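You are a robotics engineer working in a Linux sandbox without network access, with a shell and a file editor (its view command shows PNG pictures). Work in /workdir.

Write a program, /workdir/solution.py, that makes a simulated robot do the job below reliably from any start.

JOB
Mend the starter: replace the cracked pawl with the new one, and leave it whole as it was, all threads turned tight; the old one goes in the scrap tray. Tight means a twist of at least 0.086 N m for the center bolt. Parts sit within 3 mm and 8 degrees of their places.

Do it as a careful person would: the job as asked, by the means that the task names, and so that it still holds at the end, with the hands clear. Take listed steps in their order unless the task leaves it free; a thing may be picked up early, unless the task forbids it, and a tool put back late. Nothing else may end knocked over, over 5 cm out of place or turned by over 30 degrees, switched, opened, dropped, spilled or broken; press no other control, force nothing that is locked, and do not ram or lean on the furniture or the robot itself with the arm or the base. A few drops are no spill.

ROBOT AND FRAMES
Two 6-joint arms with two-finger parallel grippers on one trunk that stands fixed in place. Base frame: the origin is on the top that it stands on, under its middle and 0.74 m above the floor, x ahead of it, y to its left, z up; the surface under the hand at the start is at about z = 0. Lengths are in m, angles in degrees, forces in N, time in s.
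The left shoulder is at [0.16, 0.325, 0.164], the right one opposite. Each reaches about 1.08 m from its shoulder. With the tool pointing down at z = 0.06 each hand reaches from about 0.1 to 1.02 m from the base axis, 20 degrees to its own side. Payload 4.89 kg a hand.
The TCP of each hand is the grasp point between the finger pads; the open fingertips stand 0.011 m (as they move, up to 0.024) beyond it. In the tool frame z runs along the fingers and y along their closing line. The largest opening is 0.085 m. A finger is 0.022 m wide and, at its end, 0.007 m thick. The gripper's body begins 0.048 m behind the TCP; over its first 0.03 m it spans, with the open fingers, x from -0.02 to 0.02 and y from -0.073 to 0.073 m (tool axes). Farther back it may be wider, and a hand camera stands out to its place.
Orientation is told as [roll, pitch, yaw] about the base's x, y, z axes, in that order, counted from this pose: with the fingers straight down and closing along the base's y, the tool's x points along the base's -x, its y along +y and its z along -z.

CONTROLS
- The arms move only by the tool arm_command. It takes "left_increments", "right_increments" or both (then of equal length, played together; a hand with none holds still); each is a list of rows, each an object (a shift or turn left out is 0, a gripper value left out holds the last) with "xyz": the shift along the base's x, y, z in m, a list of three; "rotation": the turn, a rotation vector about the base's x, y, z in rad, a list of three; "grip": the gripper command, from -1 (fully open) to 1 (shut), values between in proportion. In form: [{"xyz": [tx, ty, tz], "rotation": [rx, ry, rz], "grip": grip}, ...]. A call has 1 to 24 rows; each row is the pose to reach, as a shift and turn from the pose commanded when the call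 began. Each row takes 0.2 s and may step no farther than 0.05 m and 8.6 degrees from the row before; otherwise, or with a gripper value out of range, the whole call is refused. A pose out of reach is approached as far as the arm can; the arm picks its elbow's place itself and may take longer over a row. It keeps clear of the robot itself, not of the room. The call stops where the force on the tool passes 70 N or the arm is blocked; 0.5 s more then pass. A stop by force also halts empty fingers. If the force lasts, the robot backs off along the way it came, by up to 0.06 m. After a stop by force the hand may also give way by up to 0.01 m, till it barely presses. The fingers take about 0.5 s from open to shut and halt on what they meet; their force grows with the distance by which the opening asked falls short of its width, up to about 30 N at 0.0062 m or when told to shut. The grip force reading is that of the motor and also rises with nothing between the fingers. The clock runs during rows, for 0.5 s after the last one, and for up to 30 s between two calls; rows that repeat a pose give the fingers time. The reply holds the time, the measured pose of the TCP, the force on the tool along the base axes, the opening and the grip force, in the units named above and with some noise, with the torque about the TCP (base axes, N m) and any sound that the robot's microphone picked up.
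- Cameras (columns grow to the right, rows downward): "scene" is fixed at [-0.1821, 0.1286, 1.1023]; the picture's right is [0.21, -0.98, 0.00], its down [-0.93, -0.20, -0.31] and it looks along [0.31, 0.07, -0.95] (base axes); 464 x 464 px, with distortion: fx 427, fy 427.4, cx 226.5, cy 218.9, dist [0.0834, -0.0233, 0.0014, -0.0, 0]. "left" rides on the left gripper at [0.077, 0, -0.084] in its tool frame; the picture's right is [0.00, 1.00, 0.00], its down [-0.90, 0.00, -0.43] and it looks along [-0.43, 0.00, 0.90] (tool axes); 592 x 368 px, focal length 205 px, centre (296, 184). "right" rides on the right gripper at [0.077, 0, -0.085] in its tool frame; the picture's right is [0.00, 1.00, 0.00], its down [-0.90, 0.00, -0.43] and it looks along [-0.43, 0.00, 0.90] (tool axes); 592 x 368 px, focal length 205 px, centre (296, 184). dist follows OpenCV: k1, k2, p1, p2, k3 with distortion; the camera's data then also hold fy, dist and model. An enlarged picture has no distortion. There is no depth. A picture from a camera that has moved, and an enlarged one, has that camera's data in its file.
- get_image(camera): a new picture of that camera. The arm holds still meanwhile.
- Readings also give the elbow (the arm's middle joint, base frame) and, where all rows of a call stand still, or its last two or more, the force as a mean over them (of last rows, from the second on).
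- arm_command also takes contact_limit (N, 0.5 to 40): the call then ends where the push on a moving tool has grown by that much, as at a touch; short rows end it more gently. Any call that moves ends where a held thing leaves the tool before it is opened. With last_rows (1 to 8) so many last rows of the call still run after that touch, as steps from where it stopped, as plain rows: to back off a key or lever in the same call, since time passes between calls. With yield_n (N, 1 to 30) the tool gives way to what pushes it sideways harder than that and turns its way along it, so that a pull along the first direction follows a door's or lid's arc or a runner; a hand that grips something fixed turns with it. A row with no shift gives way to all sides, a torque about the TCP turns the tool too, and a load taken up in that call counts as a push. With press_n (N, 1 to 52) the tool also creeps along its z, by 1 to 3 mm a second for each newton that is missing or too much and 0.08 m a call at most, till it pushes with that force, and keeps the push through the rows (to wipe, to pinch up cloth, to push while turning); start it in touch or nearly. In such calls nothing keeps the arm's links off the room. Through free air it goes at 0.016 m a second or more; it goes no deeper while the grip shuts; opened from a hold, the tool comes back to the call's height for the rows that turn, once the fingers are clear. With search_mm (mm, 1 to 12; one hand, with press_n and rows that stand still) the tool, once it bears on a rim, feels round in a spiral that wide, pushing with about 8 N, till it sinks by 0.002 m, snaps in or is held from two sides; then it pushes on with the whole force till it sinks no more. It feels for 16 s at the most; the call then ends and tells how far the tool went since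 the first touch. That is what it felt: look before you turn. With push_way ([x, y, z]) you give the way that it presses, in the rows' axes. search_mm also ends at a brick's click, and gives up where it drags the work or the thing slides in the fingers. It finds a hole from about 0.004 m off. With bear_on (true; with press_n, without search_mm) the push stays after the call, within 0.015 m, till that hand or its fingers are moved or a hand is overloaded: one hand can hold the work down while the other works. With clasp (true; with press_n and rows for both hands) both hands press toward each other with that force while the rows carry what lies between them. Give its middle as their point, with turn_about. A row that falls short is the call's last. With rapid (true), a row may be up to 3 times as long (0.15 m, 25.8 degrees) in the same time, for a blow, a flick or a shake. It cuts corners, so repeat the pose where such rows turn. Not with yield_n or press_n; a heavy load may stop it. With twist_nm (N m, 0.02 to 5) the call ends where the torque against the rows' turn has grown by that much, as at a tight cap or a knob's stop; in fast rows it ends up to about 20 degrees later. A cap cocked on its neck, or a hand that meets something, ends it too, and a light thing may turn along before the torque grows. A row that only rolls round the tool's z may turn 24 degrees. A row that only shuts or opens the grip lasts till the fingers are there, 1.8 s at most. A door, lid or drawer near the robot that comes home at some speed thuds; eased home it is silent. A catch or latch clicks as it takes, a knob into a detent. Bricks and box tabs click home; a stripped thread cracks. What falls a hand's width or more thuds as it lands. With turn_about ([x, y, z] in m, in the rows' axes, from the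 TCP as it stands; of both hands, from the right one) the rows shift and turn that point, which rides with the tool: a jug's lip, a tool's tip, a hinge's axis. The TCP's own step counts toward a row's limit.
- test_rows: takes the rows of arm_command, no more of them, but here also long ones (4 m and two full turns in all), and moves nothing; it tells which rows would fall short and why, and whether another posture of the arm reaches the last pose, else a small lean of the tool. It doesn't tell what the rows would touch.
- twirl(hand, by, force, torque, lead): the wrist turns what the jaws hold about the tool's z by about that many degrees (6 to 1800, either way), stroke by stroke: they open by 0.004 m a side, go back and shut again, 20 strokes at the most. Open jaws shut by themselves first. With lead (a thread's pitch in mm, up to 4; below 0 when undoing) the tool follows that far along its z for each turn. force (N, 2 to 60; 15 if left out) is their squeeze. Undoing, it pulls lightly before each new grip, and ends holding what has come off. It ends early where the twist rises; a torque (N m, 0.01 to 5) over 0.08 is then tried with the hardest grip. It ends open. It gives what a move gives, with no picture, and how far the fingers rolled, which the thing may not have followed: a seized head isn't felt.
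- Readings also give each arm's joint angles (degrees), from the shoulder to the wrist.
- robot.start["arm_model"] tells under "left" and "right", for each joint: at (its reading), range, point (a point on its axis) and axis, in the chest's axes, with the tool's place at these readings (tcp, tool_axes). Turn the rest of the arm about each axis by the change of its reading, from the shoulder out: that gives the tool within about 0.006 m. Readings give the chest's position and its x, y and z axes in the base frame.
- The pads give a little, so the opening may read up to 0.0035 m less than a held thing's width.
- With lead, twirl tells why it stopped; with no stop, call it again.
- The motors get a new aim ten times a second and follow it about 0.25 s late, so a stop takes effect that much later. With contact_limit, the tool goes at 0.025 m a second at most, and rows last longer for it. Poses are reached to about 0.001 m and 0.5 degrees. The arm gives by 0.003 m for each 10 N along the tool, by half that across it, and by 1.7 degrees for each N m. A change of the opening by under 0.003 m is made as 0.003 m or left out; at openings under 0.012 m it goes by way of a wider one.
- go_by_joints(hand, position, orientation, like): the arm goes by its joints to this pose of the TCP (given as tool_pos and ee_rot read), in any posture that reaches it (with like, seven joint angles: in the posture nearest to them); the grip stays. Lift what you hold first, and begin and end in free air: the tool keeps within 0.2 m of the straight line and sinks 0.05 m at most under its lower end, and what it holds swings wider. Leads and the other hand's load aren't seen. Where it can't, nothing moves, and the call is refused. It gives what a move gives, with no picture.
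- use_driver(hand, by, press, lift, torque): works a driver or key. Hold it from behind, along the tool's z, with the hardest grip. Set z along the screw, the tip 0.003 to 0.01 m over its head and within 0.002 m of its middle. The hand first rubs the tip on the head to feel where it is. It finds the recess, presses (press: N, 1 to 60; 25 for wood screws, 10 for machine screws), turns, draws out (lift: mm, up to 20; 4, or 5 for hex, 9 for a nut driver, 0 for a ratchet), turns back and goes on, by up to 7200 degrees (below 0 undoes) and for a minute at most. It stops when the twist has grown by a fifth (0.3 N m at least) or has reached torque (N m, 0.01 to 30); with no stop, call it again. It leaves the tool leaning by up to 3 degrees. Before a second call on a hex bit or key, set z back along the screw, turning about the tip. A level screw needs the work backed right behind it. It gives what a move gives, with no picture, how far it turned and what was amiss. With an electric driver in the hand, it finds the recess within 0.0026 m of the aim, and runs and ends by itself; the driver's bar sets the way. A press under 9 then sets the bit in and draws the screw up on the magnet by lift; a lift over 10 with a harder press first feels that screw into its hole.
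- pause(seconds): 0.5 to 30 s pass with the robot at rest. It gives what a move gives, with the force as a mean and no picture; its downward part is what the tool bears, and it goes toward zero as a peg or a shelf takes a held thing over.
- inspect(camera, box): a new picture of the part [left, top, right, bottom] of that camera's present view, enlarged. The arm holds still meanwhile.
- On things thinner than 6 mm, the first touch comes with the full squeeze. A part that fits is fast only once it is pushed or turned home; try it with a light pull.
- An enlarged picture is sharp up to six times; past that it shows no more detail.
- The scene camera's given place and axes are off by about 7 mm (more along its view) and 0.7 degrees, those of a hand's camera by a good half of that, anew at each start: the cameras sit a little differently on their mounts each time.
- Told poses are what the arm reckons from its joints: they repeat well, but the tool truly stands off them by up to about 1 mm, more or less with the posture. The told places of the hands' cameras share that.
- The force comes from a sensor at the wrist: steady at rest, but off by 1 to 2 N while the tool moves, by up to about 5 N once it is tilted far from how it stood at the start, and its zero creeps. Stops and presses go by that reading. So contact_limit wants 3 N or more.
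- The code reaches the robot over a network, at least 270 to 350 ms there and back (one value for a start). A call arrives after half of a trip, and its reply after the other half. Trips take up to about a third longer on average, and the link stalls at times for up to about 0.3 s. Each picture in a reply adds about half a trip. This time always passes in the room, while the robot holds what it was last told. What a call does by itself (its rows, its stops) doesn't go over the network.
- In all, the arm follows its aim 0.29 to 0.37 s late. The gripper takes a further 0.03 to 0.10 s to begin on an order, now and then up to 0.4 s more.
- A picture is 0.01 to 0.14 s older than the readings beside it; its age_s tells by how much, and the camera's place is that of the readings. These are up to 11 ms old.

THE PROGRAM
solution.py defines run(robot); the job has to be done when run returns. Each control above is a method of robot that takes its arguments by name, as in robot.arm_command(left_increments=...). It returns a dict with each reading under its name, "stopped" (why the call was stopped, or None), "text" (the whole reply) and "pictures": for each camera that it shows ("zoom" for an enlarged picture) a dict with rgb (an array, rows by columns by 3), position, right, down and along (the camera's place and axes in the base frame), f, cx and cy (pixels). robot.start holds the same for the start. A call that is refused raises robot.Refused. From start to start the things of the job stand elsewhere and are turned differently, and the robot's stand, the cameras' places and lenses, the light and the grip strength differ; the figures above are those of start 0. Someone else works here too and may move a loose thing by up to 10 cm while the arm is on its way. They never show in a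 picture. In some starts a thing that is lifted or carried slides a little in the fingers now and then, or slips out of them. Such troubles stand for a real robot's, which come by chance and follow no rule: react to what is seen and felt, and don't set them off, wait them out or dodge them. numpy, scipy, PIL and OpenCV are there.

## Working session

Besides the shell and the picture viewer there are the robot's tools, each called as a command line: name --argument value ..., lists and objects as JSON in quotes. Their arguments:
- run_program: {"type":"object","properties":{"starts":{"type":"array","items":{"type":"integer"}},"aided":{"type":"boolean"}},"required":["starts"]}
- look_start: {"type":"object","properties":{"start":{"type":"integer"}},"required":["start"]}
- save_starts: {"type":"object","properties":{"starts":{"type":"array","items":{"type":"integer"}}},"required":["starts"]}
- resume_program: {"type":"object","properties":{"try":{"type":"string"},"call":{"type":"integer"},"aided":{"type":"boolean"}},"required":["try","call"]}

Start 0 reads:
clock: 0.0
left_tool_pos: [0.4656, 0.6547, 0.2689]
left_ee_rot: [0.0, 0.0, 0.0]
left_force: [-0.1, 0.0, 0.1]
left_torque: [0.0, -0.01, 0.0]
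left_gripper_width: 0.0851
left_grip_force: 0.2
left_joint angles: [-46.7, -4.8, 0.0, 106.1, 101.3, 90.0, -46.6]
left_elbow: [0.0411, 0.3888, 0.588]
right_tool_pos: [0.3878, 0.023, 0.3278]
right_ee_rot: [0.1, 0.1, -0.1]
right_force: [0.1, -0.2, -0.1]
right_torque: [0.03, 0.01, 0.0]
right_gripper_width: 0.0851
right_grip_force: 0.1
right_joint angles: [39.4, 5.8, 0.0, 86.7, 92.5, 89.9, 39.5]
right_elbow: [0.0891, -0.387, 0.587]
chest position: [0.0, 0.0001, 0.1639]
chest axes: [[1.0, 0.0, 0.0], [0.0, 1.0, 0.0], [0.0, 0.0, 1.0]]
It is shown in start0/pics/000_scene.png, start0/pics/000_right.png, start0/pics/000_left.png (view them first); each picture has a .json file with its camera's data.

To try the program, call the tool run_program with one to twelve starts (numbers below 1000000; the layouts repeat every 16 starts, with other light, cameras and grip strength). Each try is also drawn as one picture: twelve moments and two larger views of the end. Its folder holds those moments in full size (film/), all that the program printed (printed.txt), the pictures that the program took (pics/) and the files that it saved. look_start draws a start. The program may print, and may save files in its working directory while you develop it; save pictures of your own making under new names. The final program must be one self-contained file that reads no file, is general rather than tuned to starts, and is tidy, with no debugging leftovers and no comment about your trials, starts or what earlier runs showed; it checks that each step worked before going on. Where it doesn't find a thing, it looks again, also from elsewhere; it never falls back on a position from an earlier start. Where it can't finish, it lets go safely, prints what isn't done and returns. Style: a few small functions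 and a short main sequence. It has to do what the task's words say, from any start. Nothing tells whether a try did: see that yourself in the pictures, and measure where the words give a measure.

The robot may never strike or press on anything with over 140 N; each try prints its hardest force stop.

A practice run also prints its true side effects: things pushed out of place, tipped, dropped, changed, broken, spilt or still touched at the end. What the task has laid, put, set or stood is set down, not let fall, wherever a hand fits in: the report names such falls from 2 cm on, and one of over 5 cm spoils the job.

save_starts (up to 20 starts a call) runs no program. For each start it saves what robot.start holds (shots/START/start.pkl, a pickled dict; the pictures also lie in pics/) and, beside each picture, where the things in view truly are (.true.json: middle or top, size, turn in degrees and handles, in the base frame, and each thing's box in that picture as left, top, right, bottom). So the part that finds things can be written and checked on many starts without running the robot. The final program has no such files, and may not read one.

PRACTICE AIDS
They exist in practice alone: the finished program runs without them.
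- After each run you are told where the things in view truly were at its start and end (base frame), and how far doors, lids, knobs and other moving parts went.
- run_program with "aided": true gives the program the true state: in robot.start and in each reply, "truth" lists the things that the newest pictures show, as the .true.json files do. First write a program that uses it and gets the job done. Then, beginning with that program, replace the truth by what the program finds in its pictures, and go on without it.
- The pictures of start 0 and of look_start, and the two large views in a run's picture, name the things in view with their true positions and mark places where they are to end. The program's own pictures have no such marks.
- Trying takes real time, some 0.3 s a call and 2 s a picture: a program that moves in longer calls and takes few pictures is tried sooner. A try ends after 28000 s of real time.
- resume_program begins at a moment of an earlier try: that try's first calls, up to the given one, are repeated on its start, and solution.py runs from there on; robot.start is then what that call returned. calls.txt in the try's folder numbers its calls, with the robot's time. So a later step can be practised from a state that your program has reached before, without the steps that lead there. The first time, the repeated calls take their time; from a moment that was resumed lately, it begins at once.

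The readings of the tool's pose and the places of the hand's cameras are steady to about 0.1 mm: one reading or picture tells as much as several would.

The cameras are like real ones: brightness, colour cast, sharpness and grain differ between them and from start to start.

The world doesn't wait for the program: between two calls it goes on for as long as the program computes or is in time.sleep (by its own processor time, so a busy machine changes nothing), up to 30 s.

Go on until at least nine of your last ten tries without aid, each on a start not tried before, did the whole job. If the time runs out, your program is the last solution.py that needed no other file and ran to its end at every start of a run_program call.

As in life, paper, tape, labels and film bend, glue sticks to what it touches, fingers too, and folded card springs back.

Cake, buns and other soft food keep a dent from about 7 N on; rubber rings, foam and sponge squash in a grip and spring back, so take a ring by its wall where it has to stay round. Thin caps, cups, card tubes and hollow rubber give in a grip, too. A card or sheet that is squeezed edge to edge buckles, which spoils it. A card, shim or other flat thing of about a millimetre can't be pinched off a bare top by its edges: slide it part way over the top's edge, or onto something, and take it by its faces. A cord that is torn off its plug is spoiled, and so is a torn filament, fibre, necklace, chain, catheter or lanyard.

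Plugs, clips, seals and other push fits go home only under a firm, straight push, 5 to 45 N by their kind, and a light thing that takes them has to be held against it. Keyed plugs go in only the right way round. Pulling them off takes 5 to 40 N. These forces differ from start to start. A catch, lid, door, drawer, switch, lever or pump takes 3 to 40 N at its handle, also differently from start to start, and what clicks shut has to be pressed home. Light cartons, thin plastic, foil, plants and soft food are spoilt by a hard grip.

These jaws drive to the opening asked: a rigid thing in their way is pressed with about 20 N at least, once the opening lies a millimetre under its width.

```bash
cd /workdir; ls -laR . | head -50; cat start0/pics/*.json; nproc; free -g; python3 -c "import cv2, numpy, scipy; print(cv2.__version__, numpy.__version__, scipy.__version__)"
```

```text
.:
total 16
drwxr-xr-x  4 agent agent 4096 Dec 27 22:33 .
drwxr-xr-x 22 root  root  4096 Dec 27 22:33 ..
drwxr-xr-x  2 agent agent 4096 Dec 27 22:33 pics
drwxr-xr-x  3 agent agent 4096 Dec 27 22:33 start0

./pics:
total 8
drwxr-xr-x 2 agent agent 4096 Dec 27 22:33 .
drwxr-xr-x 4 agent agent 4096 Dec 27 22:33 ..

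./start0:
total 12
drwxr-xr-x 3 agent agent 4096 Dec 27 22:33 .
drwxr-xr-x 4 agent agent 4096 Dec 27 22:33 ..
drwxr-xr-x 2 agent agent 4096 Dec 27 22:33 pics

./start0/pics:
total 916
drwxr-xr-x 2 agent agent   4096 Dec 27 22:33 .
drwxr-xr-x 3 agent agent   4096 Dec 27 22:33 ..
-rw-r--r-- 1 agent agent    196 Jan  1  1970 000_left.json
-rw-r--r-- 1 agent agent 274565 Jan  1  1970 000_left.png
-rw-r--r-- 1 agent agent    196 Jan  1  1970 000_right.json
-rw-r--r-- 1 agent agent 318526 Jan  1  1970 000_right.png
-rw-r--r-- 1 agent agent    275 Jan  1  1970 000_scene.json
-rw-r--r-- 1 agent agent 315577 Jan  1  1970 000_scene.png
{"position": [0.3883, 0.6543, 0.3532], "right": [0.0019, 1.0, 0.0002], "down": [0.9024, -0.0018, 0.4309], "along": [0.4309, -0.0006, -0.9024], "f": 204.7, "cx": 296.0, "cy": 184.0, "age_s": 0.048}{"position": [0.3125, 0.0235, 0.4127], "right": [0.0037, 1.0, 0.0011], "down": [0.9034, -0.0039, 0.4289], "along": [0.4289, -0.0006, -0.9034], "f": 204.7, "cx": 296.0, "cy": 184.0, "age_s": 0.034}{"position": [-0.1821, 0.1286, 1.1023], "right": [0.2094, -0.9778, 0.0], "down": [-0.9286, -0.1988, -0.3132], "along": [0.3062, 0.0656, -0.9497], "f": 427.0, "cx": 226.5, "cy": 218.9, "fy": 427.4, "dist": [0.0834, -0.0233, 0.0014, -0.0, 0], "model": "radial", "age_s": 0.026}2
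               total        used        free      shared  buff/cache   available
Mem:               3           0           3           0           0           3
Swap:              0           0           0
4.12.0 2.3.5 1.16.1
```

View /workdir/start0/pics/000_scene.png

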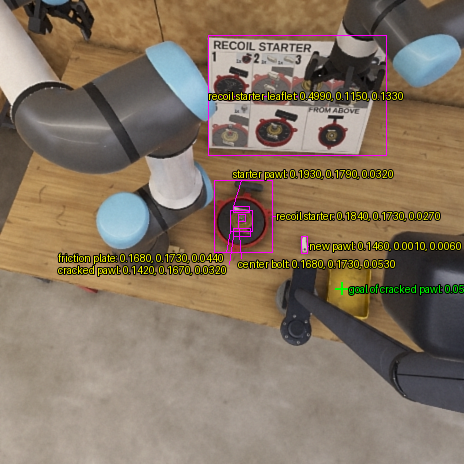

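View /workdir/start0/pics/000_right.png

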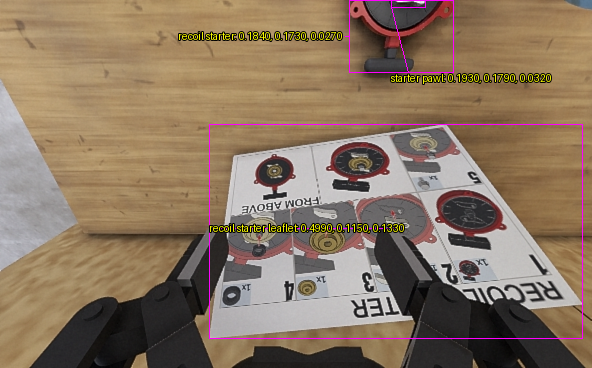

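View /workdir/start0/pics/000_left.png

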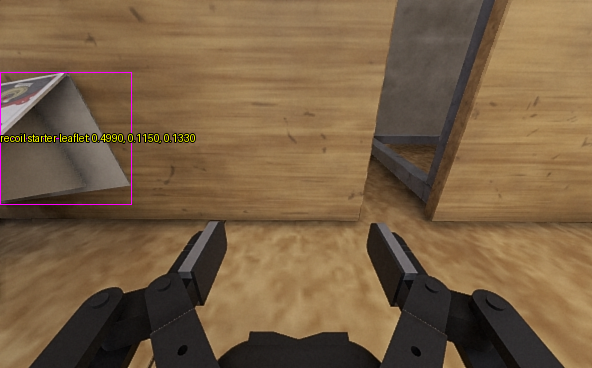

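save_starts --starts '[0,1,2,3,4,5,6,7,8,9,10,11,12,13,14,15]'

```text
shots/0: start.pkl, pics/000_scene.true.json, pics/000_right.true.json, pics/000_left.true.json
shots/1: start.pkl, pics/000_scene.true.json, pics/000_right.true.json, pics/000_left.true.json
shots/2: start.pkl, pics/000_scene.true.json, pics/000_right.true.json, pics/000_left.true.json
shots/3: start.pkl, pics/000_scene.true.json, pics/000_right.true.json, pics/000_left.true.json
shots/4: start.pkl, pics/000_scene.true.json, pics/000_right.true.json, pics/000_left.true.json
shots/5: start.pkl, pics/000_scene.true.json, pics/000_right.true.json, pics/000_left.true.json
shots/6: start.pkl, pics/000_scene.true.json, pics/000_right.true.json, pics/000_left.true.json
shots/7: start.pkl, pics/000_scene.true.json, pics/000_right.true.json, pics/000_left.true.json
shots/8: start.pkl, pics/000_scene.true.json, pics/000_right.true.json, pics/000_left.true.json
shots/9: start.pkl, pics/000_scene.true.json, pics/000_right.true.json, pics/000_left.true.json
shots/10: start.pkl, pics/000_scene.true.json, pics/000_right.true.json, pics/000_left.true.json
shots/11: start.pkl, pics/000_scene.true.json, pics/000_right.true.json, pics/000_left.true.json
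shots/12: start.pkl, pics/000_scene.true.json, pics/000_right.true.json, pics/000_left.true.json
shots/13: start.pkl, pics/000_scene.true.json, pics/000_right.true.json, pics/000_left.true.json
shots/14: start.pkl, pics/000_scene.true.json, pics/000_right.true.json, pics/000_left.true.json
shots/15: start.pkl, pics/000_scene.true.json, pics/000_right.true.json, pics/000_left.true.json
```

```bash
cd /workdir; ls -R shots/0; cat shots/0/pics/000_scene.true.json; echo; python3 -c "
import pickle
s=pickle.load(open('shots/0/start.pkl','rb'))
for k,v in s.items():
    if k=='pictures':
        for c,p in v.items(): print(c,{a:(b if a!='rgb' else b.shape) for a,b in p.items()})
    else: print(k,v)
"
```

```text
shots/0:
pics
start.pkl

shots/0/pics:
000_left.json
000_left.png
000_left.true.json
000_right.json
000_right.png
000_right.true.json
000_scene.json
000_scene.png
000_scene.true.json
{"time_s": 0.0, "things": [{"name": "recoil starter", "centre": [0.184, 0.173, 0.027], "size": [0.151, 0.203, 0.054], "yaw": -90.0, "tilt": 0, "foot_top_z": [0.0, 0.054], "box": [214, 180, 272, 252]}, {"name": "new pawl", "centre": [0.146, 0.001, 0.006], "size": [0.044, 0.016, 0.012], "yaw": 19.0, "tilt": 0, "foot_top_z": [0.0, 0.012], "box": [301, 236, 307, 253]}, {"name": "starter pawl", "centre": [0.193, 0.179, 0.032], "size": [0.044, 0.016, 0.012], "yaw": 90.0, "tilt": 0, "foot_top_z": [0.026, 0.038], "box": [233, 206, 249, 212]}, {"name": "friction plate", "centre": [0.168, 0.173, 0.044], "size": [0.058, 0.058, 0.012], "yaw": -90.0, "tilt": 0, "foot_top_z": [0.038, 0.05], "box": [230, 210, 252, 231]}, {"name": "center bolt", "centre": [0.168, 0.173, 0.053], "size": [0.018, 0.018, 0.028], "yaw": -90.0, "tilt": 0, "foot_top_z": [0.039, 0.067], "box": [238, 214, 245, 221]}, {"name": "cracked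 pawl", "centre": [0.142, 0.167, 0.032], "size": [0.044, 0.016, 0.012], "yaw": -90.0, "tilt": 0, "foot_top_z": [0.026, 0.038], "box": [233, 228, 250, 236]}, {"name": "scrap", "top": [0.051, -0.122, 0.004], "size": [0.124, 0.094], "yaw": 2.0}, {"name": "recoil starter leaflet", "centre": [0.499, 0.115, 0.133], "size": [0.42, 0.193, 0.265], "yaw": -81.0, "tilt": 0, "foot_top_z": [0.0, 0.265], "box": [208, 35, 386, 155]}]}
stopped None
text clock: 0.0
left_tool_pos: [0.4656, 0.6547, 0.2689]
left_ee_rot: [0.0, 0.0, 0.0]
left_force: [-0.1, 0.0, 0.1]
left_torque: [0.0, -0.01, 0.0]
left_gripper_width: 0.0851
left_grip_force: 0.2
left_joint angles: [-46.7, -4.8, 0.0, 106.1, 101.3, 90.0, -46.6]
left_elbow: [0.0411, 0.3888, 0.588]
right_tool_pos: [0.3878, 0.023, 0.3278]
right_ee_rot: [0.1, 0.1, -0.1]
right_force: [0.1, -0.2, -0.1]
right_torque: [0.03, 0.01, 0.0]
right_gripper_width: 0.0851
right_grip_force: 0.1
right_joint angles: [39.4, 5.8, 0.0, 86.7, 92.5, 89.9, 39.5]
right_elbow: [0.0891, -0.387, 0.587]
chest position: [0.0, 0.0001, 0.1639]
chest axes: [[1.0, 0.0, 0.0], [0.0, 1.0, 0.0], [0.0, 0.0, 1.0]]
clock 0.0
left_tool_pos [0.4656, 0.6547, 0.2689]
left_ee_rot [0.0, 0.0, 0.0]
left_force [-0.1, 0.0, 0.1]
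left_torque [0.0, -0.01, 0.0]
left_gripper_width 0.0851
left_grip_force 0.2
left_joint angles [-46.7, -4.8, 0.0, 106.1, 101.3, 90.0, -46.6]
left_elbow [0.0411, 0.3888, 0.588]
right_tool_pos [0.3878, 0.023, 0.3278]
right_ee_rot [0.1, 0.1, -0.1]
right_force [0.1, -0.2, -0.1]
right_torque [0.03, 0.01, 0.0]
right_gripper_width 0.0851
right_grip_force 0.1
right_joint angles [39.4, 5.8, 0.0, 86.7, 92.5, 89.9, 39.5]
right_elbow [0.0891, -0.387, 0.587]
chest position [0.0, 0.0001, 0.1639]
chest axes [[1.0, 0.0, 0.0], [0.0, 1.0, 0.0], [0.0, 0.0, 1.0]]
scene {'position': array([-0.1821,  0.1286,  1.1023]), 'right': array([ 0.2094, -0.9778,  0.    ]), 'down': array([-0.9286, -0.1988, -0.3132]), 'along': array([ 0.3062,  0.0656, -0.9497]), 'f': 427.0, 'cx': 226.5, 'cy': 218.9, 'fy': 427.4, 'dist': array([ 0.0834, -0.0233,  0.0014, -0.    ,  0.    ]), 'model': 'radial', 'age_s': 0.026, 'rgb': (464, 464, 3)}
right {'position': array([0.3125, 0.0235, 0.4127]), 'right': array([0.0037, 1.    , 0.0011]), 'down': array([ 0.9034, -0.0039,  0.4289]), 'along': array([ 4.289e-01, -6.000e-04, -9.034e-01]), 'f': 204.7, 'cx': 296.0, 'cy': 184.0, 'age_s': 0.034, 'rgb': (368, 592, 3)}
left {'position': array([0.3883, 0.6543, 0.3532]), 'right': array([1.9e-03, 1.0e+00, 2.0e-04]), 'down': array([ 0.9024, -0.0018,  0.4309]), 'along': array([ 4.309e-01, -6.000e-04, -9.024e-01]), 'f': 204.7, 'cx': 296.0, 'cy': 184.0, 'age_s': 0.048, 'rgb': (368, 592, 3)}
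arm_model {'left': {'at': [-46.66, -4.78, 0.01, 106.05, 101.31, 89.97, -46.65], 'range': [[-170.0, 170.0], [-95.0, 112.0], [0.0, 0.0], [2.0, 164.0], [-66.0, 273.0], [-170.0, 170.0], [-175.0, 175.0]], 'point': [[0.06, 0.42, 0.0], [0.1604, 0.3253, 0.0], [0.1604, 0.3253, 0.0], [0.0408, 0.3894, 0.4236], [0.3046, 0.669, 0.3469], [0.397, 0.5819, 0.3469], [0.4657, 0.6546, 0.247]], 'axis': [[0.0, 0.0, -1.0], [-0.7273, 0.6863, 0.0], [0.0, 0.0, 0.0], [-0.7273, 0.6863, 0.0], [0.7273, -0.6863, 0.0], [0.6863, 0.7273, 0.0007], [-0.0009, -0.0002, 1.0]], 'slides': [False, False, False, False, False, False, False], 'tcp': [0.4658, 0.6547, 0.105], 'tool_axes': [[-1.0, -0.0002, -0.0009], [-0.0002, 1.0, 0.0002], [0.0009, 0.0002, -1.0]]}, 'right': {'at': [39.38, 5.8, 0.0, 86.69, 92.49, 89.91, 39.48], 'range': [[-170.0, 170.0], [-95.0, 112.0], [0.0, 0.0], [2.0, 164.0], [-66.0, 273.0], [-170.0, 170.0], [-175.0, 175.0]], 'point': [[0.06, -0.42, 0.0], [-0.0275, -0.3133, 0.0], [-0.0275, -0.3133, 0.0], [0.0888, -0.3873, 0.4229], [0.3915, -0.1389, 0.4058], [0.3109, -0.0407, 0.4058], [0.3881, 0.0229, 0.3058]], 'axis': [[0.0, 0.0, 1.0], [-0.6344, 0.773, 0.0], [0.0, 0.0, 0.0], [-0.6344, 0.773, 0.0], [0.6344, -0.773, 0.0], [-0.773, -0.6344, 0.0001], [-0.0011, 0.0012, -1.0]], 'slides': [False, False, False, False, False, False, False], 'tcp': [0.388, 0.023, 0.1637], 'tool_axes': [[-1.0, 0.0018, 0.0011], [0.0018, 1.0, 0.0012], [-0.0011, 0.0012, -1.0]]}}
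```

```bash
cd /workdir; python3 -c "
import json,pickle
import numpy as np, cv2
ims=[]
for i in range(16):
    t=json.load(open(f'shots/{i}/pics/000_scene.true.json'))
    s=pickle.load(open(f'shots/{i}/start.pkl','rb'))
    print(i, s['left_tool_pos'], s['right_tool_pos'], s['left_ee_rot'],s['right_ee_rot'], s['pictures']['scene']['position'])
    for o in (t if isinstance(t,list) else t.get('things',t)):
        print('   ',o)
    ims.append(s['pictures']['scene']['rgb'][:,:,::-1])
m=np.vstack([np.hstack(ims[4*r:4*r+4]) for r in range(4)])
cv2.imwrite('m_scene.png',m)
" | cut -c1-260
```

```text
0 [0.4656, 0.6547, 0.2689] [0.3878, 0.023, 0.3278] [0.0, 0.0, 0.0] [0.1, 0.1, -0.1] [-0.1821  0.1286  1.1023]
    {'name': 'recoil starter', 'centre': [0.184, 0.173, 0.027], 'size': [0.151, 0.203, 0.054], 'yaw': -90.0, 'tilt': 0, 'foot_top_z': [0.0, 0.054], 'box': [214, 180, 272, 252]}
    {'name': 'new pawl', 'centre': [0.146, 0.001, 0.006], 'size': [0.044, 0.016, 0.012], 'yaw': 19.0, 'tilt': 0, 'foot_top_z': [0.0, 0.012], 'box': [301, 236, 307, 253]}
    {'name': 'starter pawl', 'centre': [0.193, 0.179, 0.032], 'size': [0.044, 0.016, 0.012], 'yaw': 90.0, 'tilt': 0, 'foot_top_z': [0.026, 0.038], 'box': [233, 206, 249, 212]}
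    {'name': 'friction plate', 'centre': [0.168, 0.173, 0.044], 'size': [0.058, 0.058, 0.012], 'yaw': -90.0, 'tilt': 0, 'foot_top_z': [0.038, 0.05], 'box': [230, 210, 252, 231]}
    {'name': 'center bolt', 'centre': [0.168, 0.173, 0.053], 'size': [0.018, 0.018, 0.028], 'yaw': -90.0, 'tilt': 0, 'foot_top_z': [0.039, 0.067], 'box': [238, 214, 245, 221]}
    {'name': 'cracked pawl', 'centre': [0.142, 0.167, 0.032], 'size': [0.044, 0.016, 0.012], 'yaw': -90.0, 'tilt': 0, 'foot_top_z': [0.026, 0.038], 'box': [233, 228, 250, 236]}
    {'name': 'scrap', 'top': [0.051, -0.122, 0.004], 'size': [0.124, 0.094], 'yaw': 2.0}
    {'name': 'recoil starter leaflet', 'centre': [0.499, 0.115, 0.133], 'size': [0.42, 0.193, 0.265], 'yaw': -81.0, 'tilt': 0, 'foot_top_z': [0.0, 0.265], 'box': [208, 35, 386, 155]}
1 [0.3514, 0.4372, 0.303] [0.388, 0.0219, 0.3541] [0.0, 0.0, 0.0] [0.0, 0.1, 0.0] [-0.0602 -0.1024  1.0195]
    {'name': 'recoil starter', 'centre': [0.16, 0.223, 0.027], 'size': [0.151, 0.203, 0.054], 'yaw': -66.0, 'tilt': 0, 'foot_top_z': [0.0, 0.054], 'box': [119, 164, 177, 237]}
    {'name': 'new pawl', 'centre': [-0.001, -0.098, 0.006], 'size': [0.044, 0.016, 0.012], 'yaw': 67.0, 'tilt': 0, 'foot_top_z': [0.0, 0.012], 'box': [226, 302, 237, 318]}
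    {'name': 'starter pawl', 'centre': [0.166, 0.232, 0.032], 'size': [0.044, 0.016, 0.012], 'yaw': 114.0, 'tilt': 0, 'foot_top_z': [0.026, 0.038], 'box': [136, 191, 154, 196]}
    {'name': 'friction plate', 'centre': [0.145, 0.216, 0.044], 'size': [0.058, 0.058, 0.012], 'yaw': -66.0, 'tilt': 0, 'foot_top_z': [0.038, 0.05], 'box': [135, 193, 157, 214]}
    {'name': 'center bolt', 'centre': [0.145, 0.216, 0.053], 'size': [0.018, 0.018, 0.028], 'yaw': -66.0, 'tilt': 0, 'foot_top_z': [0.039, 0.067], 'box': [141, 197, 148, 205]}
    {'name': 'cracked pawl', 'centre': [0.124, 0.201, 0.032], 'size': [0.044, 0.016, 0.012], 'yaw': -66.0, 'tilt': 0, 'foot_top_z': [0.026, 0.038], 'box': [139, 212, 156, 217]}
    {'name': 'scrap', 'top': [0.135, -0.22, 0.004], 'size': [0.124, 0.094], 'yaw': -90.0}
    {'name': 'recoil starter leaflet', 'centre': [0.451, 0.035, 0.133], 'size': [0.42, 0.193, 0.265], 'yaw': -83.0, 'tilt': 0, 'foot_top_z': [0.0, 0.265], 'box': [175, 37, 369, 195]}
    {'name': 'oil filter', 'centre': [0.529, -0.24, 0.601], 'size': [0.078, 0.078, 0.082], 'yaw': -92.0, 'tilt': 0, 'foot_top_z': [0.56, 0.642], 'box': [465, -31, 477, 1]}
2 [0.5592, -0.0431, 0.3216] [0.4803, -0.6061, 0.341] [0.0, 0.0, 0.0] [-0.1, -0.1, 0.0] [0.43   0.0695 1.1202]
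    {'name': 'recoil starter', 'centre': [0.036, -0.176, 0.027], 'size': [0.151, 0.203, 0.054], 'yaw': 99.0, 'tilt': 0, 'foot_top_z': [0.0, 0.054], 'box': [132, 165, 215, 267]}
    {'name': 'new pawl', 'centre': [0.134, 0.11, 0.006], 'size': [0.044, 0.016, 0.012], 'yaw': -21.0, 'tilt': 0, 'foot_top_z': [0.0, 0.012], 'box': [293, 307, 313, 326]}
    {'name': 'starter pawl', 'centre': [0.028, -0.183, 0.032], 'size': [0.044, 0.016, 0.012], 'yaw': -81.0, 'tilt': 0, 'foot_top_z': [0.026, 0.038], 'box': [159, 202, 182, 210]}
    {'name': 'friction plate', 'centre': [0.052, -0.173, 0.044], 'size': [0.058, 0.058, 0.012], 'yaw': 99.0, 'tilt': 0, 'foot_top_z': [0.038, 0.05], 'box': [154, 206, 186, 236]}
    {'name': 'spacer washer', 'centre': [0.052, -0.173, 0.054], 'size': [0.021, 0.021, 0.008], 'yaw': 99.0, 'tilt': 0, 'foot_top_z': [0.05, 0.057], 'box': [164, 212, 176, 224]}
    {'name': 'center bolt', 'centre': [0.052, -0.173, 0.053], 'size': [0.018, 0.018, 0.028], 'yaw': 99.0, 'tilt': 0, 'foot_top_z': [0.039, 0.067], 'box': [165, 211, 174, 221]}
    {'name': 'cracked pawl', 'centre': [0.077, -0.164, 0.032], 'size': [0.044, 0.016, 0.012], 'yaw': 99.0, 'tilt': 0, 'foot_top_z': [0.026, 0.038], 'box': [159, 232, 182, 243]}
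    {'name': 'scrap', 'top': [0.015, 0.22, 0.004], 'size': [0.124, 0.094], 'yaw': 90.0}
3 [0.5595, -0.0406, 0.3224] [0.3067, -0.7794, 0.3373] [0.0, 0.0, 0.0] [-0.1, 0.0, 0.0] [0.5476 0.7023 0.3808]
    {'name': 'recoil starter', 'centre': [0.058, -0.179, 0.027], 'size': [0.151, 0.203, 0.054], 'yaw': 91.0, 'tilt': 0, 'foot_top_z': [0.0, 0.054], 'box': [148, 253, 257, 295]}
    {'name': 'new pawl', 'centre': [0.116, -0.036, 0.006], 'size': [0.044, 0.016, 0.012], 'yaw': 61.0, 'tilt': 0, 'foot_top_z': [0.0, 0.012], 'box': [208, 303, 218, 322]}
    {'name': 'starter pawl', 'centre': [0.049, -0.185, 0.032], 'size': [0.044, 0.016, 0.012], 'yaw': -89.0, 'tilt': 0, 'foot_top_z': [0.026, 0.038], 'box': [200, 255, 211, 268]}
    {'name': 'friction plate', 'centre': [0.074, -0.179, 0.044], 'size': [0.058, 0.058, 0.012], 'yaw': 91.0, 'tilt': 0, 'foot_top_z': [0.038, 0.05], 'box': [176, 254, 209, 268]}
    {'name': 'spacer washer', 'centre': [0.074, -0.179, 0.054], 'size': [0.021, 0.021, 0.008], 'yaw': 91.0, 'tilt': 0, 'foot_top_z': [0.05, 0.057], 'box': [186, 251, 198, 258]}
    {'name': 'center bolt', 'centre': [0.074, -0.179, 0.053], 'size': [0.018, 0.018, 0.028], 'yaw': 91.0, 'tilt': 0, 'foot_top_z': [0.039, 0.067], 'box': [187, 246, 197, 253]}
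    {'name': 'cracked pawl', 'centre': [0.1, -0.173, 0.032], 'size': [0.044, 0.016, 0.012], 'yaw': 91.0, 'tilt': 0, 'foot_top_z': [0.026, 0.038], 'box': [174, 262, 187, 275]}
    {'name': 'scrap', 'top': [0.015, 0.17, 0.004], 'size': [0.124, 0.094], 'yaw': 90.0}
4 [0.3712, 0.4208, 0.2599] [0.3886, 0.0009, 0.2635] [0.0, 0.0, 0.1] [0.1, 0.0, 0.2] [-0.1062 -0.0092  0.8277]
    {'name': 'recoil starter', 'centre': [0.174, 0.141, 0.027], 'size': [0.151, 0.203, 0.054], 'yaw': -108.0, 'tilt': 0, 'foot_top_z': [0.0, 0.054], 'box': [163, 199, 200, 243]}
    {'name': 'new pawl', 'centre': [0.106, -0.059, 0.006], 'size': [0.044, 0.016, 0.012], 'yaw': -10.0, 'tilt': 0, 'foot_top_z': [0.0, 0.012], 'box': [227, 224, 231, 234]}
    {'name': 'friction plate', 'centre': [0.159, 0.146, 0.044], 'size': [0.058, 0.058, 0.012], 'yaw': -108.0, 'tilt': 0, 'foot_top_z': [0.038, 0.05], 'box': [173, 216, 187, 229]}
    {'name': 'scrap', 'top': [0.135, -0.22, 0.004], 'size': [0.124, 0.094], 'yaw': -90.0}
    {'name': 'recoil starter leaflet', 'centre': [0.445, 0.171, 0.133], 'size': [0.42, 0.193, 0.265], 'yaw': -89.0, 'tilt': 0, 'foot_top_z': [0.0, 0.265], 'box': [86, 109, 217, 195]}
    {'name': 'electrical tape roll', 'centre': [0.529, -0.03, 0.57], 'size': [0.07, 0.07, 0.019], 'yaw': -87.0, 'tilt': 0, 'foot_top_z': [0.56, 0.579], 'box': [171, -29, 206, -8]}
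    {'name': 'scrap tray', 'centre': [0.135, -0.22, 0.015], 'size': [0.13, 0.1, 0.03], 'yaw': -90.0, 'tilt': 0, 'foot_top_z': [0.0, 0.03], 'box': [248, 203, 282, 230]}
    {'name': 'oil filter', 'centre': [0.529, -0.24, 0.601], 'size': [0.078, 0.078, 0.082], 'yaw': -92.0, 'tilt': 0, 'foot_top_z': [0.56, 0.642], 'box': [266, -30, 302, -17]}
    {'name': 'rust loosener spray can', 'centre': [0.529, 0.33, 0.661], 'size': [0.066, 0.066, 0.201], 'yaw': -97.0, 'tilt': 0, 'foot_top_z': [0.56, 0.761], 'box': [-20, -28, 34, 8]}
5 [0.371, 0.4211, 0.319] [0.388, 0.0146, 0.3547] [0.1, -0.2, -0.1] [0.0, 0.0, 0.0] [-0.4908 -0.3539  1.2072]
    {'name': 'recoil starter', 'centre': [0.068, 0.161, 0.027], 'size': [0.151, 0.203, 0.054], 'yaw': -104.0, 'tilt': 0, 'foot_top_z': [0.0, 0.054], 'box': [165, 214, 253, 283]}
    {'name': 'new pawl', 'centre': [0.02, -0.143, 0.006], 'size': [0.044, 0.016, 0.012], 'yaw': 173.0, 'tilt': 0, 'foot_top_z': [0.0, 0.012], 'box': [297, 342, 317, 359]}
    {'name': 'starter pawl', 'centre': [0.078, 0.164, 0.032], 'size': [0.044, 0.016, 0.012], 'yaw': 76.0, 'tilt': 0, 'foot_top_z': [0.026, 0.038], 'box': [203, 231, 215, 249]}
    {'name': 'friction plate', 'centre': [0.052, 0.165, 0.044], 'size': [0.058, 0.058, 0.012], 'yaw': -104.0, 'tilt': 0, 'foot_top_z': [0.038, 0.05], 'box': [186, 235, 213, 259]}
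    {'name': 'spacer washer', 'centre': [0.052, 0.165, 0.054], 'size': [0.021, 0.021, 0.008], 'yaw': -104.0, 'tilt': 0, 'foot_top_z': [0.05, 0.057], 'box': [194, 239, 204, 249]}
    {'name': 'center bolt', 'centre': [0.052, 0.165, 0.053], 'size': [0.018, 0.018, 0.028], 'yaw': -104.0, 'tilt': 0, 'foot_top_z': [0.039, 0.067], 'box': [194, 238, 203, 246]}
    {'name': 'cracked pawl', 'centre': [0.025, 0.165, 0.032], 'size': [0.044, 0.016, 0.012], 'yaw': -104.0, 'tilt': 0, 'foot_top_z': [0.026, 0.038], 'box': [184, 248, 196, 266]}
    {'name': 'scrap', 'top': [0.135, -0.22, 0.004], 'size': [0.124, 0.094], 'yaw': -90.0}
    {'name': 'recoil starter leaflet', 'centre': [0.395, 0.01, 0.133], 'size': [0.42, 0.193, 0.265], 'yaw': -107.0, 'tilt': 0, 'foot_top_z': [0.0, 0.265], 'box': [260, 43, 468, 282]}
6 [0.4723, -0.0471, 0.2899] [0.4788, -0.5882, 0.2917] [0.0, 0.0, 0.0] [-0.1, 0.0, 0.0] [ 0.3891 -0.0163  1.1021]
    {'name': 'recoil starter', 'centre': [0.13, -0.175, 0.027], 'size': [0.151, 0.203, 0.054], 'yaw': 102.0, 'tilt': 0, 'foot_top_z': [0.0, 0.054], 'box': [95, 143, 182, 257]}
    {'name': 'new pawl', 'centre': [0.09, -0.043, 0.006], 'size': [0.044, 0.016, 0.012], 'yaw': -98.0, 'tilt': 0, 'foot_top_z': [0.0, 0.012], 'box': [207, 179, 230, 193]}
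    {'name': 'starter pawl', 'centre': [0.122, -0.183, 0.032], 'size': [0.044, 0.016, 0.012], 'yaw': -78.0, 'tilt': 0, 'foot_top_z': [0.026, 0.038], 'box': [123, 188, 148, 197]}
    {'name': 'friction plate', 'centre': [0.146, -0.172, 0.044], 'size': [0.058, 0.058, 0.012], 'yaw': 102.0, 'tilt': 0, 'foot_top_z': [0.038, 0.05], 'box': [124, 190, 158, 223]}
    {'name': 'spacer washer', 'centre': [0.146, -0.172, 0.054], 'size': [0.021, 0.021, 0.008], 'yaw': 102.0, 'tilt': 0, 'foot_top_z': [0.05, 0.057], 'box': [133, 199, 146, 211]}
    {'name': 'center bolt', 'centre': [0.146, -0.172, 0.053], 'size': [0.018, 0.018, 0.028], 'yaw': 102.0, 'tilt': 0, 'foot_top_z': [0.039, 0.067], 'box': [134, 199, 144, 210]}
    {'name': 'cracked pawl', 'centre': [0.17, -0.161, 0.032], 'size': [0.044, 0.016, 0.012], 'yaw': 102.0, 'tilt': 0, 'foot_top_z': [0.026, 0.038], 'box': [132, 218, 159, 227]}
    {'name': 'scrap', 'top': [0.015, 0.17, 0.004], 'size': [0.124, 0.094], 'yaw': 90.0}
7 [0.3832, -0.0627, 0.2921] [0.365, -0.5239, 0.253] [0.0, 0.0, -0.1] [-0.1, 0.0, 0.1] [1.0711 0.5502 0.5775]
    {'name': 'recoil starter', 'centre': [0.043, -0.195, 0.027], 'size': [0.151, 0.203, 0.054], 'yaw': 137.0, 'tilt': 0, 'foot_top_z': [0.0, 0.054], 'box': [202, 247, 263, 284]}
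    {'name': 'new pawl', 'centre': [0.242, -0.12, 0.006], 'size': [0.044, 0.016, 0.012], 'yaw': -92.0, 'tilt': 0, 'foot_top_z': [0.0, 0.012], 'box': [200, 301, 216, 313]}
    {'name': 'friction plate', 'centre': [0.054, -0.183, 0.044], 'size': [0.058, 0.058, 0.012], 'yaw': 137.0, 'tilt': 0, 'foot_top_z': [0.038, 0.05], 'box': [222, 253, 246, 264]}
    {'name': 'spacer washer', 'centre': [0.054, -0.183, 0.054], 'size': [0.021, 0.021, 0.008], 'yaw': 137.0, 'tilt': 0, 'foot_top_z': [0.05, 0.057], 'box': [230, 252, 238, 257]}
    {'name': 'center bolt', 'centre': [0.054, -0.183, 0.053], 'size': [0.018, 0.018, 0.028], 'yaw': 137.0, 'tilt': 0, 'foot_top_z': [0.039, 0.067], 'box': [231, 247, 237, 253]}
    {'name': 'cracked pawl', 'centre': [0.068, -0.16, 0.032], 'size': [0.044, 0.016, 0.012], 'yaw': 137.0, 'tilt': 0, 'foot_top_z': [0.026, 0.038], 'box': [230, 263, 248, 269]}
8 [0.4593, 0.1203, 0.3182] [0.4077, -0.2442, 0.3439] [0.0, 0.0, 0.0] [0.0, 0.0, 0.0] [-0.0684  0.0021  1.0229]
    {'name': 'recoil starter', 'centre': [0.173, 0.022, 0.027], 'size': [0.151, 0.203, 0.054], 'yaw': -84.0, 'tilt': 0, 'foot_top_z': [0.0, 0.054], 'box': [170, 205, 254, 308]}
    {'name': 'new pawl', 'centre': [0.136, -0.173, 0.006], 'size': [0.044, 0.016, 0.012], 'yaw': -123.0, 'tilt': 0, 'foot_top_z': [0.0, 0.012], 'box': [311, 268, 332, 286]}
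    {'name': 'starter pawl', 'centre': [0.182, 0.029, 0.032], 'size': [0.044, 0.016, 0.012], 'yaw': 96.0, 'tilt': 0, 'foot_top_z': [0.026, 0.038], 'box': [196, 248, 221, 257]}
    {'name': 'friction plate', 'centre': [0.157, 0.021, 0.044], 'size': [0.058, 0.058, 0.012], 'yaw': -84.0, 'tilt': 0, 'foot_top_z': [0.038, 0.05], 'box': [198, 251, 231, 283]}
    {'name': 'spacer washer', 'centre': [0.157, 0.021, 0.054], 'size': [0.021, 0.021, 0.008], 'yaw': -84.0, 'tilt': 0, 'foot_top_z': [0.05, 0.057], 'box': [208, 258, 220, 271]}
    {'name': 'center bolt', 'centre': [0.157, 0.021, 0.053], 'size': [0.018, 0.018, 0.028], 'yaw': -84.0, 'tilt': 0, 'foot_top_z': [0.039, 0.067], 'box': [209, 259, 219, 269]}
    {'name': 'cracked pawl', 'centre': [0.132, 0.013, 0.032], 'size': [0.044, 0.016, 0.012], 'yaw': -84.0, 'tilt': 0, 'foot_top_z': [0.026, 0.038], 'box': [207, 278, 232, 286]}
    {'name': 'scrap', 'top': [0.009, -0.192, 0.004], 'size': [0.124, 0.094], 'yaw': -89.0}
    {'name': 'recoil starter leaflet', 'centre': [0.432, 0.106, 0.133], 'size': [0.42, 0.193, 0.265], 'yaw': -88.0, 'tilt': 0, 'foot_top_z': [0.0, 0.265], 'box': [9, 18, 279, 191]}
9 [0.4712, -0.06, 0.2925] [0.4758, -0.4932, 0.2597] [-0.1, 0.0, 0.2] [0.0, -0.1, 0.1] [ 0.32   -0.0465  1.0894]
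    {'name': 'recoil starter', 'centre': [0.044, -0.17, 0.027], 'size': [0.151, 0.203, 0.054], 'yaw': 109.0, 'tilt': 0, 'foot_top_z': [0.0, 0.054], 'box': [83, 158, 176, 268]}
    {'name': 'new pawl', 'centre': [0.111, -0.017, 0.006], 'size': [0.044, 0.016, 0.012], 'yaw': 89.0, 'tilt': 0, 'foot_top_z': [0.0, 0.012], 'box': [212, 237, 238, 247]}
    {'name': 'starter pawl', 'centre': [0.037, -0.179, 0.032], 'size': [0.044, 0.016, 0.012], 'yaw': -71.0, 'tilt': 0, 'foot_top_z': [0.026, 0.038], 'box': [109, 203, 135, 217]}
    {'name': 'friction plate', 'centre': [0.059, -0.165, 0.044], 'size': [0.058, 0.058, 0.012], 'yaw': 109.0, 'tilt': 0, 'foot_top_z': [0.038, 0.05], 'box': [115, 205, 150, 239]}
    {'name': 'spacer washer', 'centre': [0.059, -0.165, 0.054], 'size': [0.021, 0.021, 0.008], 'yaw': 109.0, 'tilt': 0, 'foot_top_z': [0.05, 0.057], 'box': [125, 214, 138, 227]}
    {'name': 'center bolt', 'centre': [0.059, -0.165, 0.053], 'size': [0.018, 0.018, 0.028], 'yaw': 109.0, 'tilt': 0, 'foot_top_z': [0.039, 0.067], 'box': [125, 214, 136, 225]}
    {'name': 'cracked pawl', 'centre': [0.082, -0.151, 0.032], 'size': [0.044, 0.016, 0.012], 'yaw': 109.0, 'tilt': 0, 'foot_top_z': [0.026, 0.038], 'box': [131, 227, 157, 243]}
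    {'name': 'scrap', 'top': [0.015, 0.17, 0.004], 'size': [0.124, 0.094], 'yaw': 90.0}
10 [0.2862, 0.379, 0.2605] [0.3837, -0.2821, 0.1678] [0.1, 0.0, 0.0] [0.0, 0.1, 0.0] [-0.5537 -0.3514  0.6508]
    {'name': 'recoil starter', 'centre': [0.043, 0.2, 0.027], 'size': [0.151, 0.203, 0.054], 'yaw': -88.0, 'tilt': 0, 'foot_top_z': [0.0, 0.054], 'box': [163, 213, 248, 276]}
    {'name': 'new pawl', 'centre': [-0.122, 0.089, 0.006], 'size': [0.044, 0.016, 0.012], 'yaw': 129.0, 'tilt': 0, 'foot_top_z': [0.0, 0.012], 'box': [178, 316, 203, 327]}
    {'name': 'friction plate', 'centre': [0.026, 0.2, 0.044], 'size': [0.058, 0.058, 0.012], 'yaw': -88.0, 'tilt': 0, 'foot_top_z': [0.038, 0.05], 'box': [184, 231, 213, 249]}
    {'name': 'spacer washer', 'centre': [0.026, 0.2, 0.054], 'size': [0.021, 0.021, 0.008], 'yaw': -88.0, 'tilt': 0, 'foot_top_z': [0.05, 0.057], 'box': [193, 231, 204, 238]}
    {'name': 'center bolt', 'centre': [0.026, 0.2, 0.053], 'size': [0.018, 0.018, 0.028], 'yaw': -88.0, 'tilt': 0, 'foot_top_z': [0.039, 0.067], 'box': [194, 226, 203, 235]}
    {'name': 'cracked pawl', 'centre': [0.001, 0.193, 0.032], 'size': [0.044, 0.016, 0.012], 'yaw': -88.0, 'tilt': 0, 'foot_top_z': [0.026, 0.038], 'box': [183, 243, 200, 258]}
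    {'name': 'scrap', 'top': [0.035, -0.17, 0.004], 'size': [0.124, 0.094], 'yaw': -90.0}
    {'name': 'recoil starter leaflet', 'centre': [0.319, 0.152, 0.133], 'size': [0.42, 0.193, 0.265], 'yaw': -108.0, 'tilt': 0, 'foot_top_z': [0.0, 0.265], 'box': [220, 56, 411, 264]}
    {'name': 'scrap tray', 'centre': [0.035, -0.17, 0.015], 'size': [0.13, 0.1, 0.03], 'yaw': -90.0, 'tilt': 0, 'foot_top_z': [0.0, 0.03], 'box': [324, 297, 426, 380]}
11 [0.3861, -0.0433, 0.3198] [0.4303, -0.4635, 0.3008] [0.0, 0.0, -0.1] [0.0, 0.0, 0.0] [0.4618 0.7183 0.3829]
    {'name': 'recoil starter', 'centre': [0.011, -0.174, 0.027], 'size': [0.151, 0.203, 0.054], 'yaw': 95.0, 'tilt': 0, 'foot_top_z': [0.0, 0.054], 'box': [179, 254, 275, 300]}
    {'name': 'new pawl', 'centre': [0.204, 0.099, 0.006], 'size': [0.044, 0.016, 0.012], 'yaw': -71.0, 'tilt': 0, 'foot_top_z': [0.0, 0.012], 'box': [181, 370, 207, 397]}
    {'name': 'starter pawl', 'centre': [0.002, -0.18, 0.032], 'size': [0.044, 0.016, 0.012], 'yaw': -85.0, 'tilt': 0, 'foot_top_z': [0.026, 0.038], 'box': [235, 255, 247, 269]}
    {'name': 'friction plate', 'centre': [0.027, -0.172, 0.044], 'size': [0.058, 0.058, 0.012], 'yaw': 95.0, 'tilt': 0, 'foot_top_z': [0.038, 0.05], 'box': [209, 254, 244, 269]}
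    {'name': 'spacer washer', 'centre': [0.027, -0.172, 0.054], 'size': [0.021, 0.021, 0.008], 'yaw': 95.0, 'tilt': 0, 'foot_top_z': [0.05, 0.057], 'box': [220, 250, 233, 258]}
    {'name': 'center bolt', 'centre': [0.027, -0.172, 0.053], 'size': [0.018, 0.018, 0.028], 'yaw': 95.0, 'tilt': 0, 'foot_top_z': [0.039, 0.067], 'box': [221, 244, 232, 253]}
    {'name': 'cracked pawl', 'centre': [0.052, -0.164, 0.032], 'size': [0.044, 0.016, 0.012], 'yaw': 95.0, 'tilt': 0, 'foot_top_z': [0.026, 0.038], 'box': [206, 263, 221, 278]}
    {'name': 'scrap', 'top': [0.015, 0.17, 0.004], 'size': [0.124, 0.094], 'yaw': 90.0}
12 [0.3832, -0.0627, 0.2919] [0.4386, -0.5753, 0.3005] [-0.1, -0.1, 0.0] [-0.1, 0.0, 0.0] [0.5167 0.5552 0.6808]
    {'name': 'recoil starter', 'centre': [0.144, -0.146, 0.027], 'size': [0.151, 0.203, 0.054], 'yaw': 86.0, 'tilt': 0, 'foot_top_z': [0.0, 0.054], 'box': [139, 226, 246, 287]}
    {'name': 'new pawl', 'centre': [-0.009, -0.152, 0.006], 'size': [0.044, 0.016, 0.012], 'yaw': 81.0, 'tilt': 0, 'foot_top_z': [0.0, 0.012], 'box': [248, 224, 259, 242]}
    {'name': 'starter pawl', 'centre': [0.134, -0.151, 0.032], 'size': [0.044, 0.016, 0.012], 'yaw': -94.0, 'tilt': 0, 'foot_top_z': [0.026, 0.038], 'box': [190, 237, 200, 254]}
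    {'name': 'friction plate', 'centre': [0.16, -0.147, 0.044], 'size': [0.058, 0.058, 0.012], 'yaw': 86.0, 'tilt': 0, 'foot_top_z': [0.038, 0.05], 'box': [167, 239, 198, 258]}
    {'name': 'spacer washer', 'centre': [0.16, -0.147, 0.054], 'size': [0.021, 0.021, 0.008], 'yaw': 86.0, 'tilt': 0, 'foot_top_z': [0.05, 0.057], 'box': [176, 239, 188, 248]}
    {'name': 'center bolt', 'centre': [0.16, -0.147, 0.053], 'size': [0.018, 0.018, 0.028], 'yaw': 86.0, 'tilt': 0, 'foot_top_z': [0.039, 0.067], 'box': [177, 235, 187, 244]}
    {'name': 'cracked pawl', 'centre': [0.187, -0.143, 0.032], 'size': [0.044, 0.016, 0.012], 'yaw': 86.0, 'tilt': 0, 'foot_top_z': [0.026, 0.038], 'box': [164, 248, 176, 267]}
    {'name': 'scrap', 'top': [0.015, 0.17, 0.004], 'size': [0.124, 0.094], 'yaw': 90.0}
13 [0.4675, -0.0817, 0.3276] [0.4212, -0.5545, 0.306] [0.0, 0.0, 0.0] [0.0, -0.1, -0.2] [0.402  0.112  1.0354]
    {'name': 'recoil starter', 'centre': [0.053, -0.239, 0.027], 'size': [0.151, 0.203, 0.054], 'yaw': 97.0, 'tilt': 0, 'foot_top_z': [0.0, 0.054], 'box': [131, 135, 210, 225]}
    {'name': 'new pawl', 'centre': [0.209, 0.03, 0.006], 'size': [0.044, 0.016, 0.012], 'yaw': 175.0, 'tilt': 0, 'foot_top_z': [0.0, 0.012], 'box': [237, 312, 255, 332]}
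    {'name': 'starter pawl', 'centre': [0.044, -0.246, 0.032], 'size': [0.044, 0.016, 0.012], 'yaw': -83.0, 'tilt': 0, 'foot_top_z': [0.026, 0.038], 'box': [161, 166, 180, 179]}
    {'name': 'friction plate', 'centre': [0.069, -0.237, 0.044], 'size': [0.058, 0.058, 0.012], 'yaw': 97.0, 'tilt': 0, 'foot_top_z': [0.038, 0.05], 'box': [151, 171, 181, 199]}
    {'name': 'spacer washer', 'centre': [0.069, -0.237, 0.054], 'size': [0.021, 0.021, 0.008], 'yaw': 97.0, 'tilt': 0, 'foot_top_z': [0.05, 0.057], 'box': [160, 177, 171, 187]}
    {'name': 'center bolt', 'centre': [0.069, -0.237, 0.053], 'size': [0.018, 0.018, 0.028], 'yaw': 97.0, 'tilt': 0, 'foot_top_z': [0.039, 0.067], 'box': [160, 175, 169, 185]}
    {'name': 'cracked pawl', 'centre': [0.094, -0.228, 0.032], 'size': [0.044, 0.016, 0.012], 'yaw': 97.0, 'tilt': 0, 'foot_top_z': [0.026, 0.038], 'box': [153, 193, 173, 206]}
    {'name': 'scrap', 'top': [0.015, 0.17, 0.004], 'size': [0.124, 0.094], 'yaw': 90.0}
14 [0.3851, -0.0534, 0.3251] [0.4165, -0.5806, 0.2619] [0.0, -0.1, 0.1] [-0.1, -0.1, 0.0] [0.6341 0.4821 0.6391]
    {'name': 'recoil starter', 'centre': [0.022, -0.203, 0.027], 'size': [0.151, 0.203, 0.054], 'yaw': 89.0, 'tilt': 0, 'foot_top_z': [0.0, 0.054], 'box': [154, 216, 249, 275]}
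    {'name': 'new pawl', 'centre': [0.156, 0.02, 0.006], 'size': [0.044, 0.016, 0.012], 'yaw': 67.0, 'tilt': 0, 'foot_top_z': [0.0, 0.012], 'box': [228, 331, 242, 357]}
    {'name': 'starter pawl', 'centre': [0.012, -0.209, 0.032], 'size': [0.044, 0.016, 0.012], 'yaw': -91.0, 'tilt': 0, 'foot_top_z': [0.026, 0.038], 'box': [196, 227, 210, 242]}
    {'name': 'friction plate', 'centre': [0.038, -0.204, 0.044], 'size': [0.058, 0.058, 0.012], 'yaw': 89.0, 'tilt': 0, 'foot_top_z': [0.038, 0.05], 'box': [177, 230, 208, 248]}
    {'name': 'spacer washer', 'centre': [0.038, -0.204, 0.054], 'size': [0.021, 0.021, 0.008], 'yaw': 89.0, 'tilt': 0, 'foot_top_z': [0.05, 0.057], 'box': [186, 230, 198, 237]}
    {'name': 'center bolt', 'centre': [0.038, -0.204, 0.053], 'size': [0.018, 0.018, 0.028], 'yaw': 89.0, 'tilt': 0, 'foot_top_z': [0.039, 0.067], 'box': [187, 224, 197, 233]}
    {'name': 'cracked pawl', 'centre': [0.064, -0.198, 0.032], 'size': [0.044, 0.016, 0.012], 'yaw': 89.0, 'tilt': 0, 'foot_top_z': [0.026, 0.038], 'box': [175, 241, 191, 257]}
    {'name': 'scrap', 'top': [0.015, 0.17, 0.004], 'size': [0.124, 0.094], 'yaw': 90.0}
15 [0.5612, -0.0036, 0.3258] [0.4802, -0.527, 0.3406] [0.0, 0.0, 0.0] [0.1, 0.0, 0.0] [ 0.4885 -0.1571  1.0794]
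    {'name': 'recoil starter', 'centre': [0.155, -0.177, 0.027], 'size': [0.151, 0.203, 0.054], 'yaw': 142.0, 'tilt': 0, 'foot_top_z': [0.0, 0.054], 'box': [69, 246, 183, 336]}
    {'name': 'new pawl', 'centre': [-0.008, -0.079, 0.006], 'size': [0.044, 0.016, 0.012], 'yaw': 147.0, 'tilt': 0, 'foot_top_z': [0.0, 0.012], 'box': [135, 182, 148, 205]}
    {'name': 'starter pawl', 'centre': [0.153, -0.188, 0.032], 'size': [0.044, 0.016, 0.012], 'yaw': -38.0, 'tilt': 0, 'foot_top_z': [0.026, 0.038], 'box': [108, 279, 120, 305]}
    {'name': 'friction plate', 'centre': [0.165, -0.164, 0.044], 'size': [0.058, 0.058, 0.012], 'yaw': 142.0, 'tilt': 0, 'foot_top_z': [0.038, 0.05], 'box': [114, 274, 149, 308]}
    {'name': 'spacer washer', 'centre': [0.165, -0.164, 0.054], 'size': [0.021, 0.021, 0.008], 'yaw': 142.0, 'tilt': 0, 'foot_top_z': [0.05, 0.057], 'box': [124, 282, 137, 296]}
    {'name': 'center bolt', 'centre': [0.165, -0.164, 0.053], 'size': [0.018, 0.018, 0.028], 'yaw': 142.0, 'tilt': 0, 'foot_top_z': [0.039, 0.067], 'box': [125, 282, 136, 293]}
    {'name': 'cracked pawl', 'centre': [0.176, -0.14, 0.032], 'size': [0.044, 0.016, 0.012], 'yaw': 142.0, 'tilt': 0, 'foot_top_z': [0.026, 0.038], 'box': [143, 279, 156, 306]}
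    {'name': 'scrap', 'top': [0.015, 0.17, 0.004], 'size': [0.124, 0.094], 'yaw': 90.0}
```

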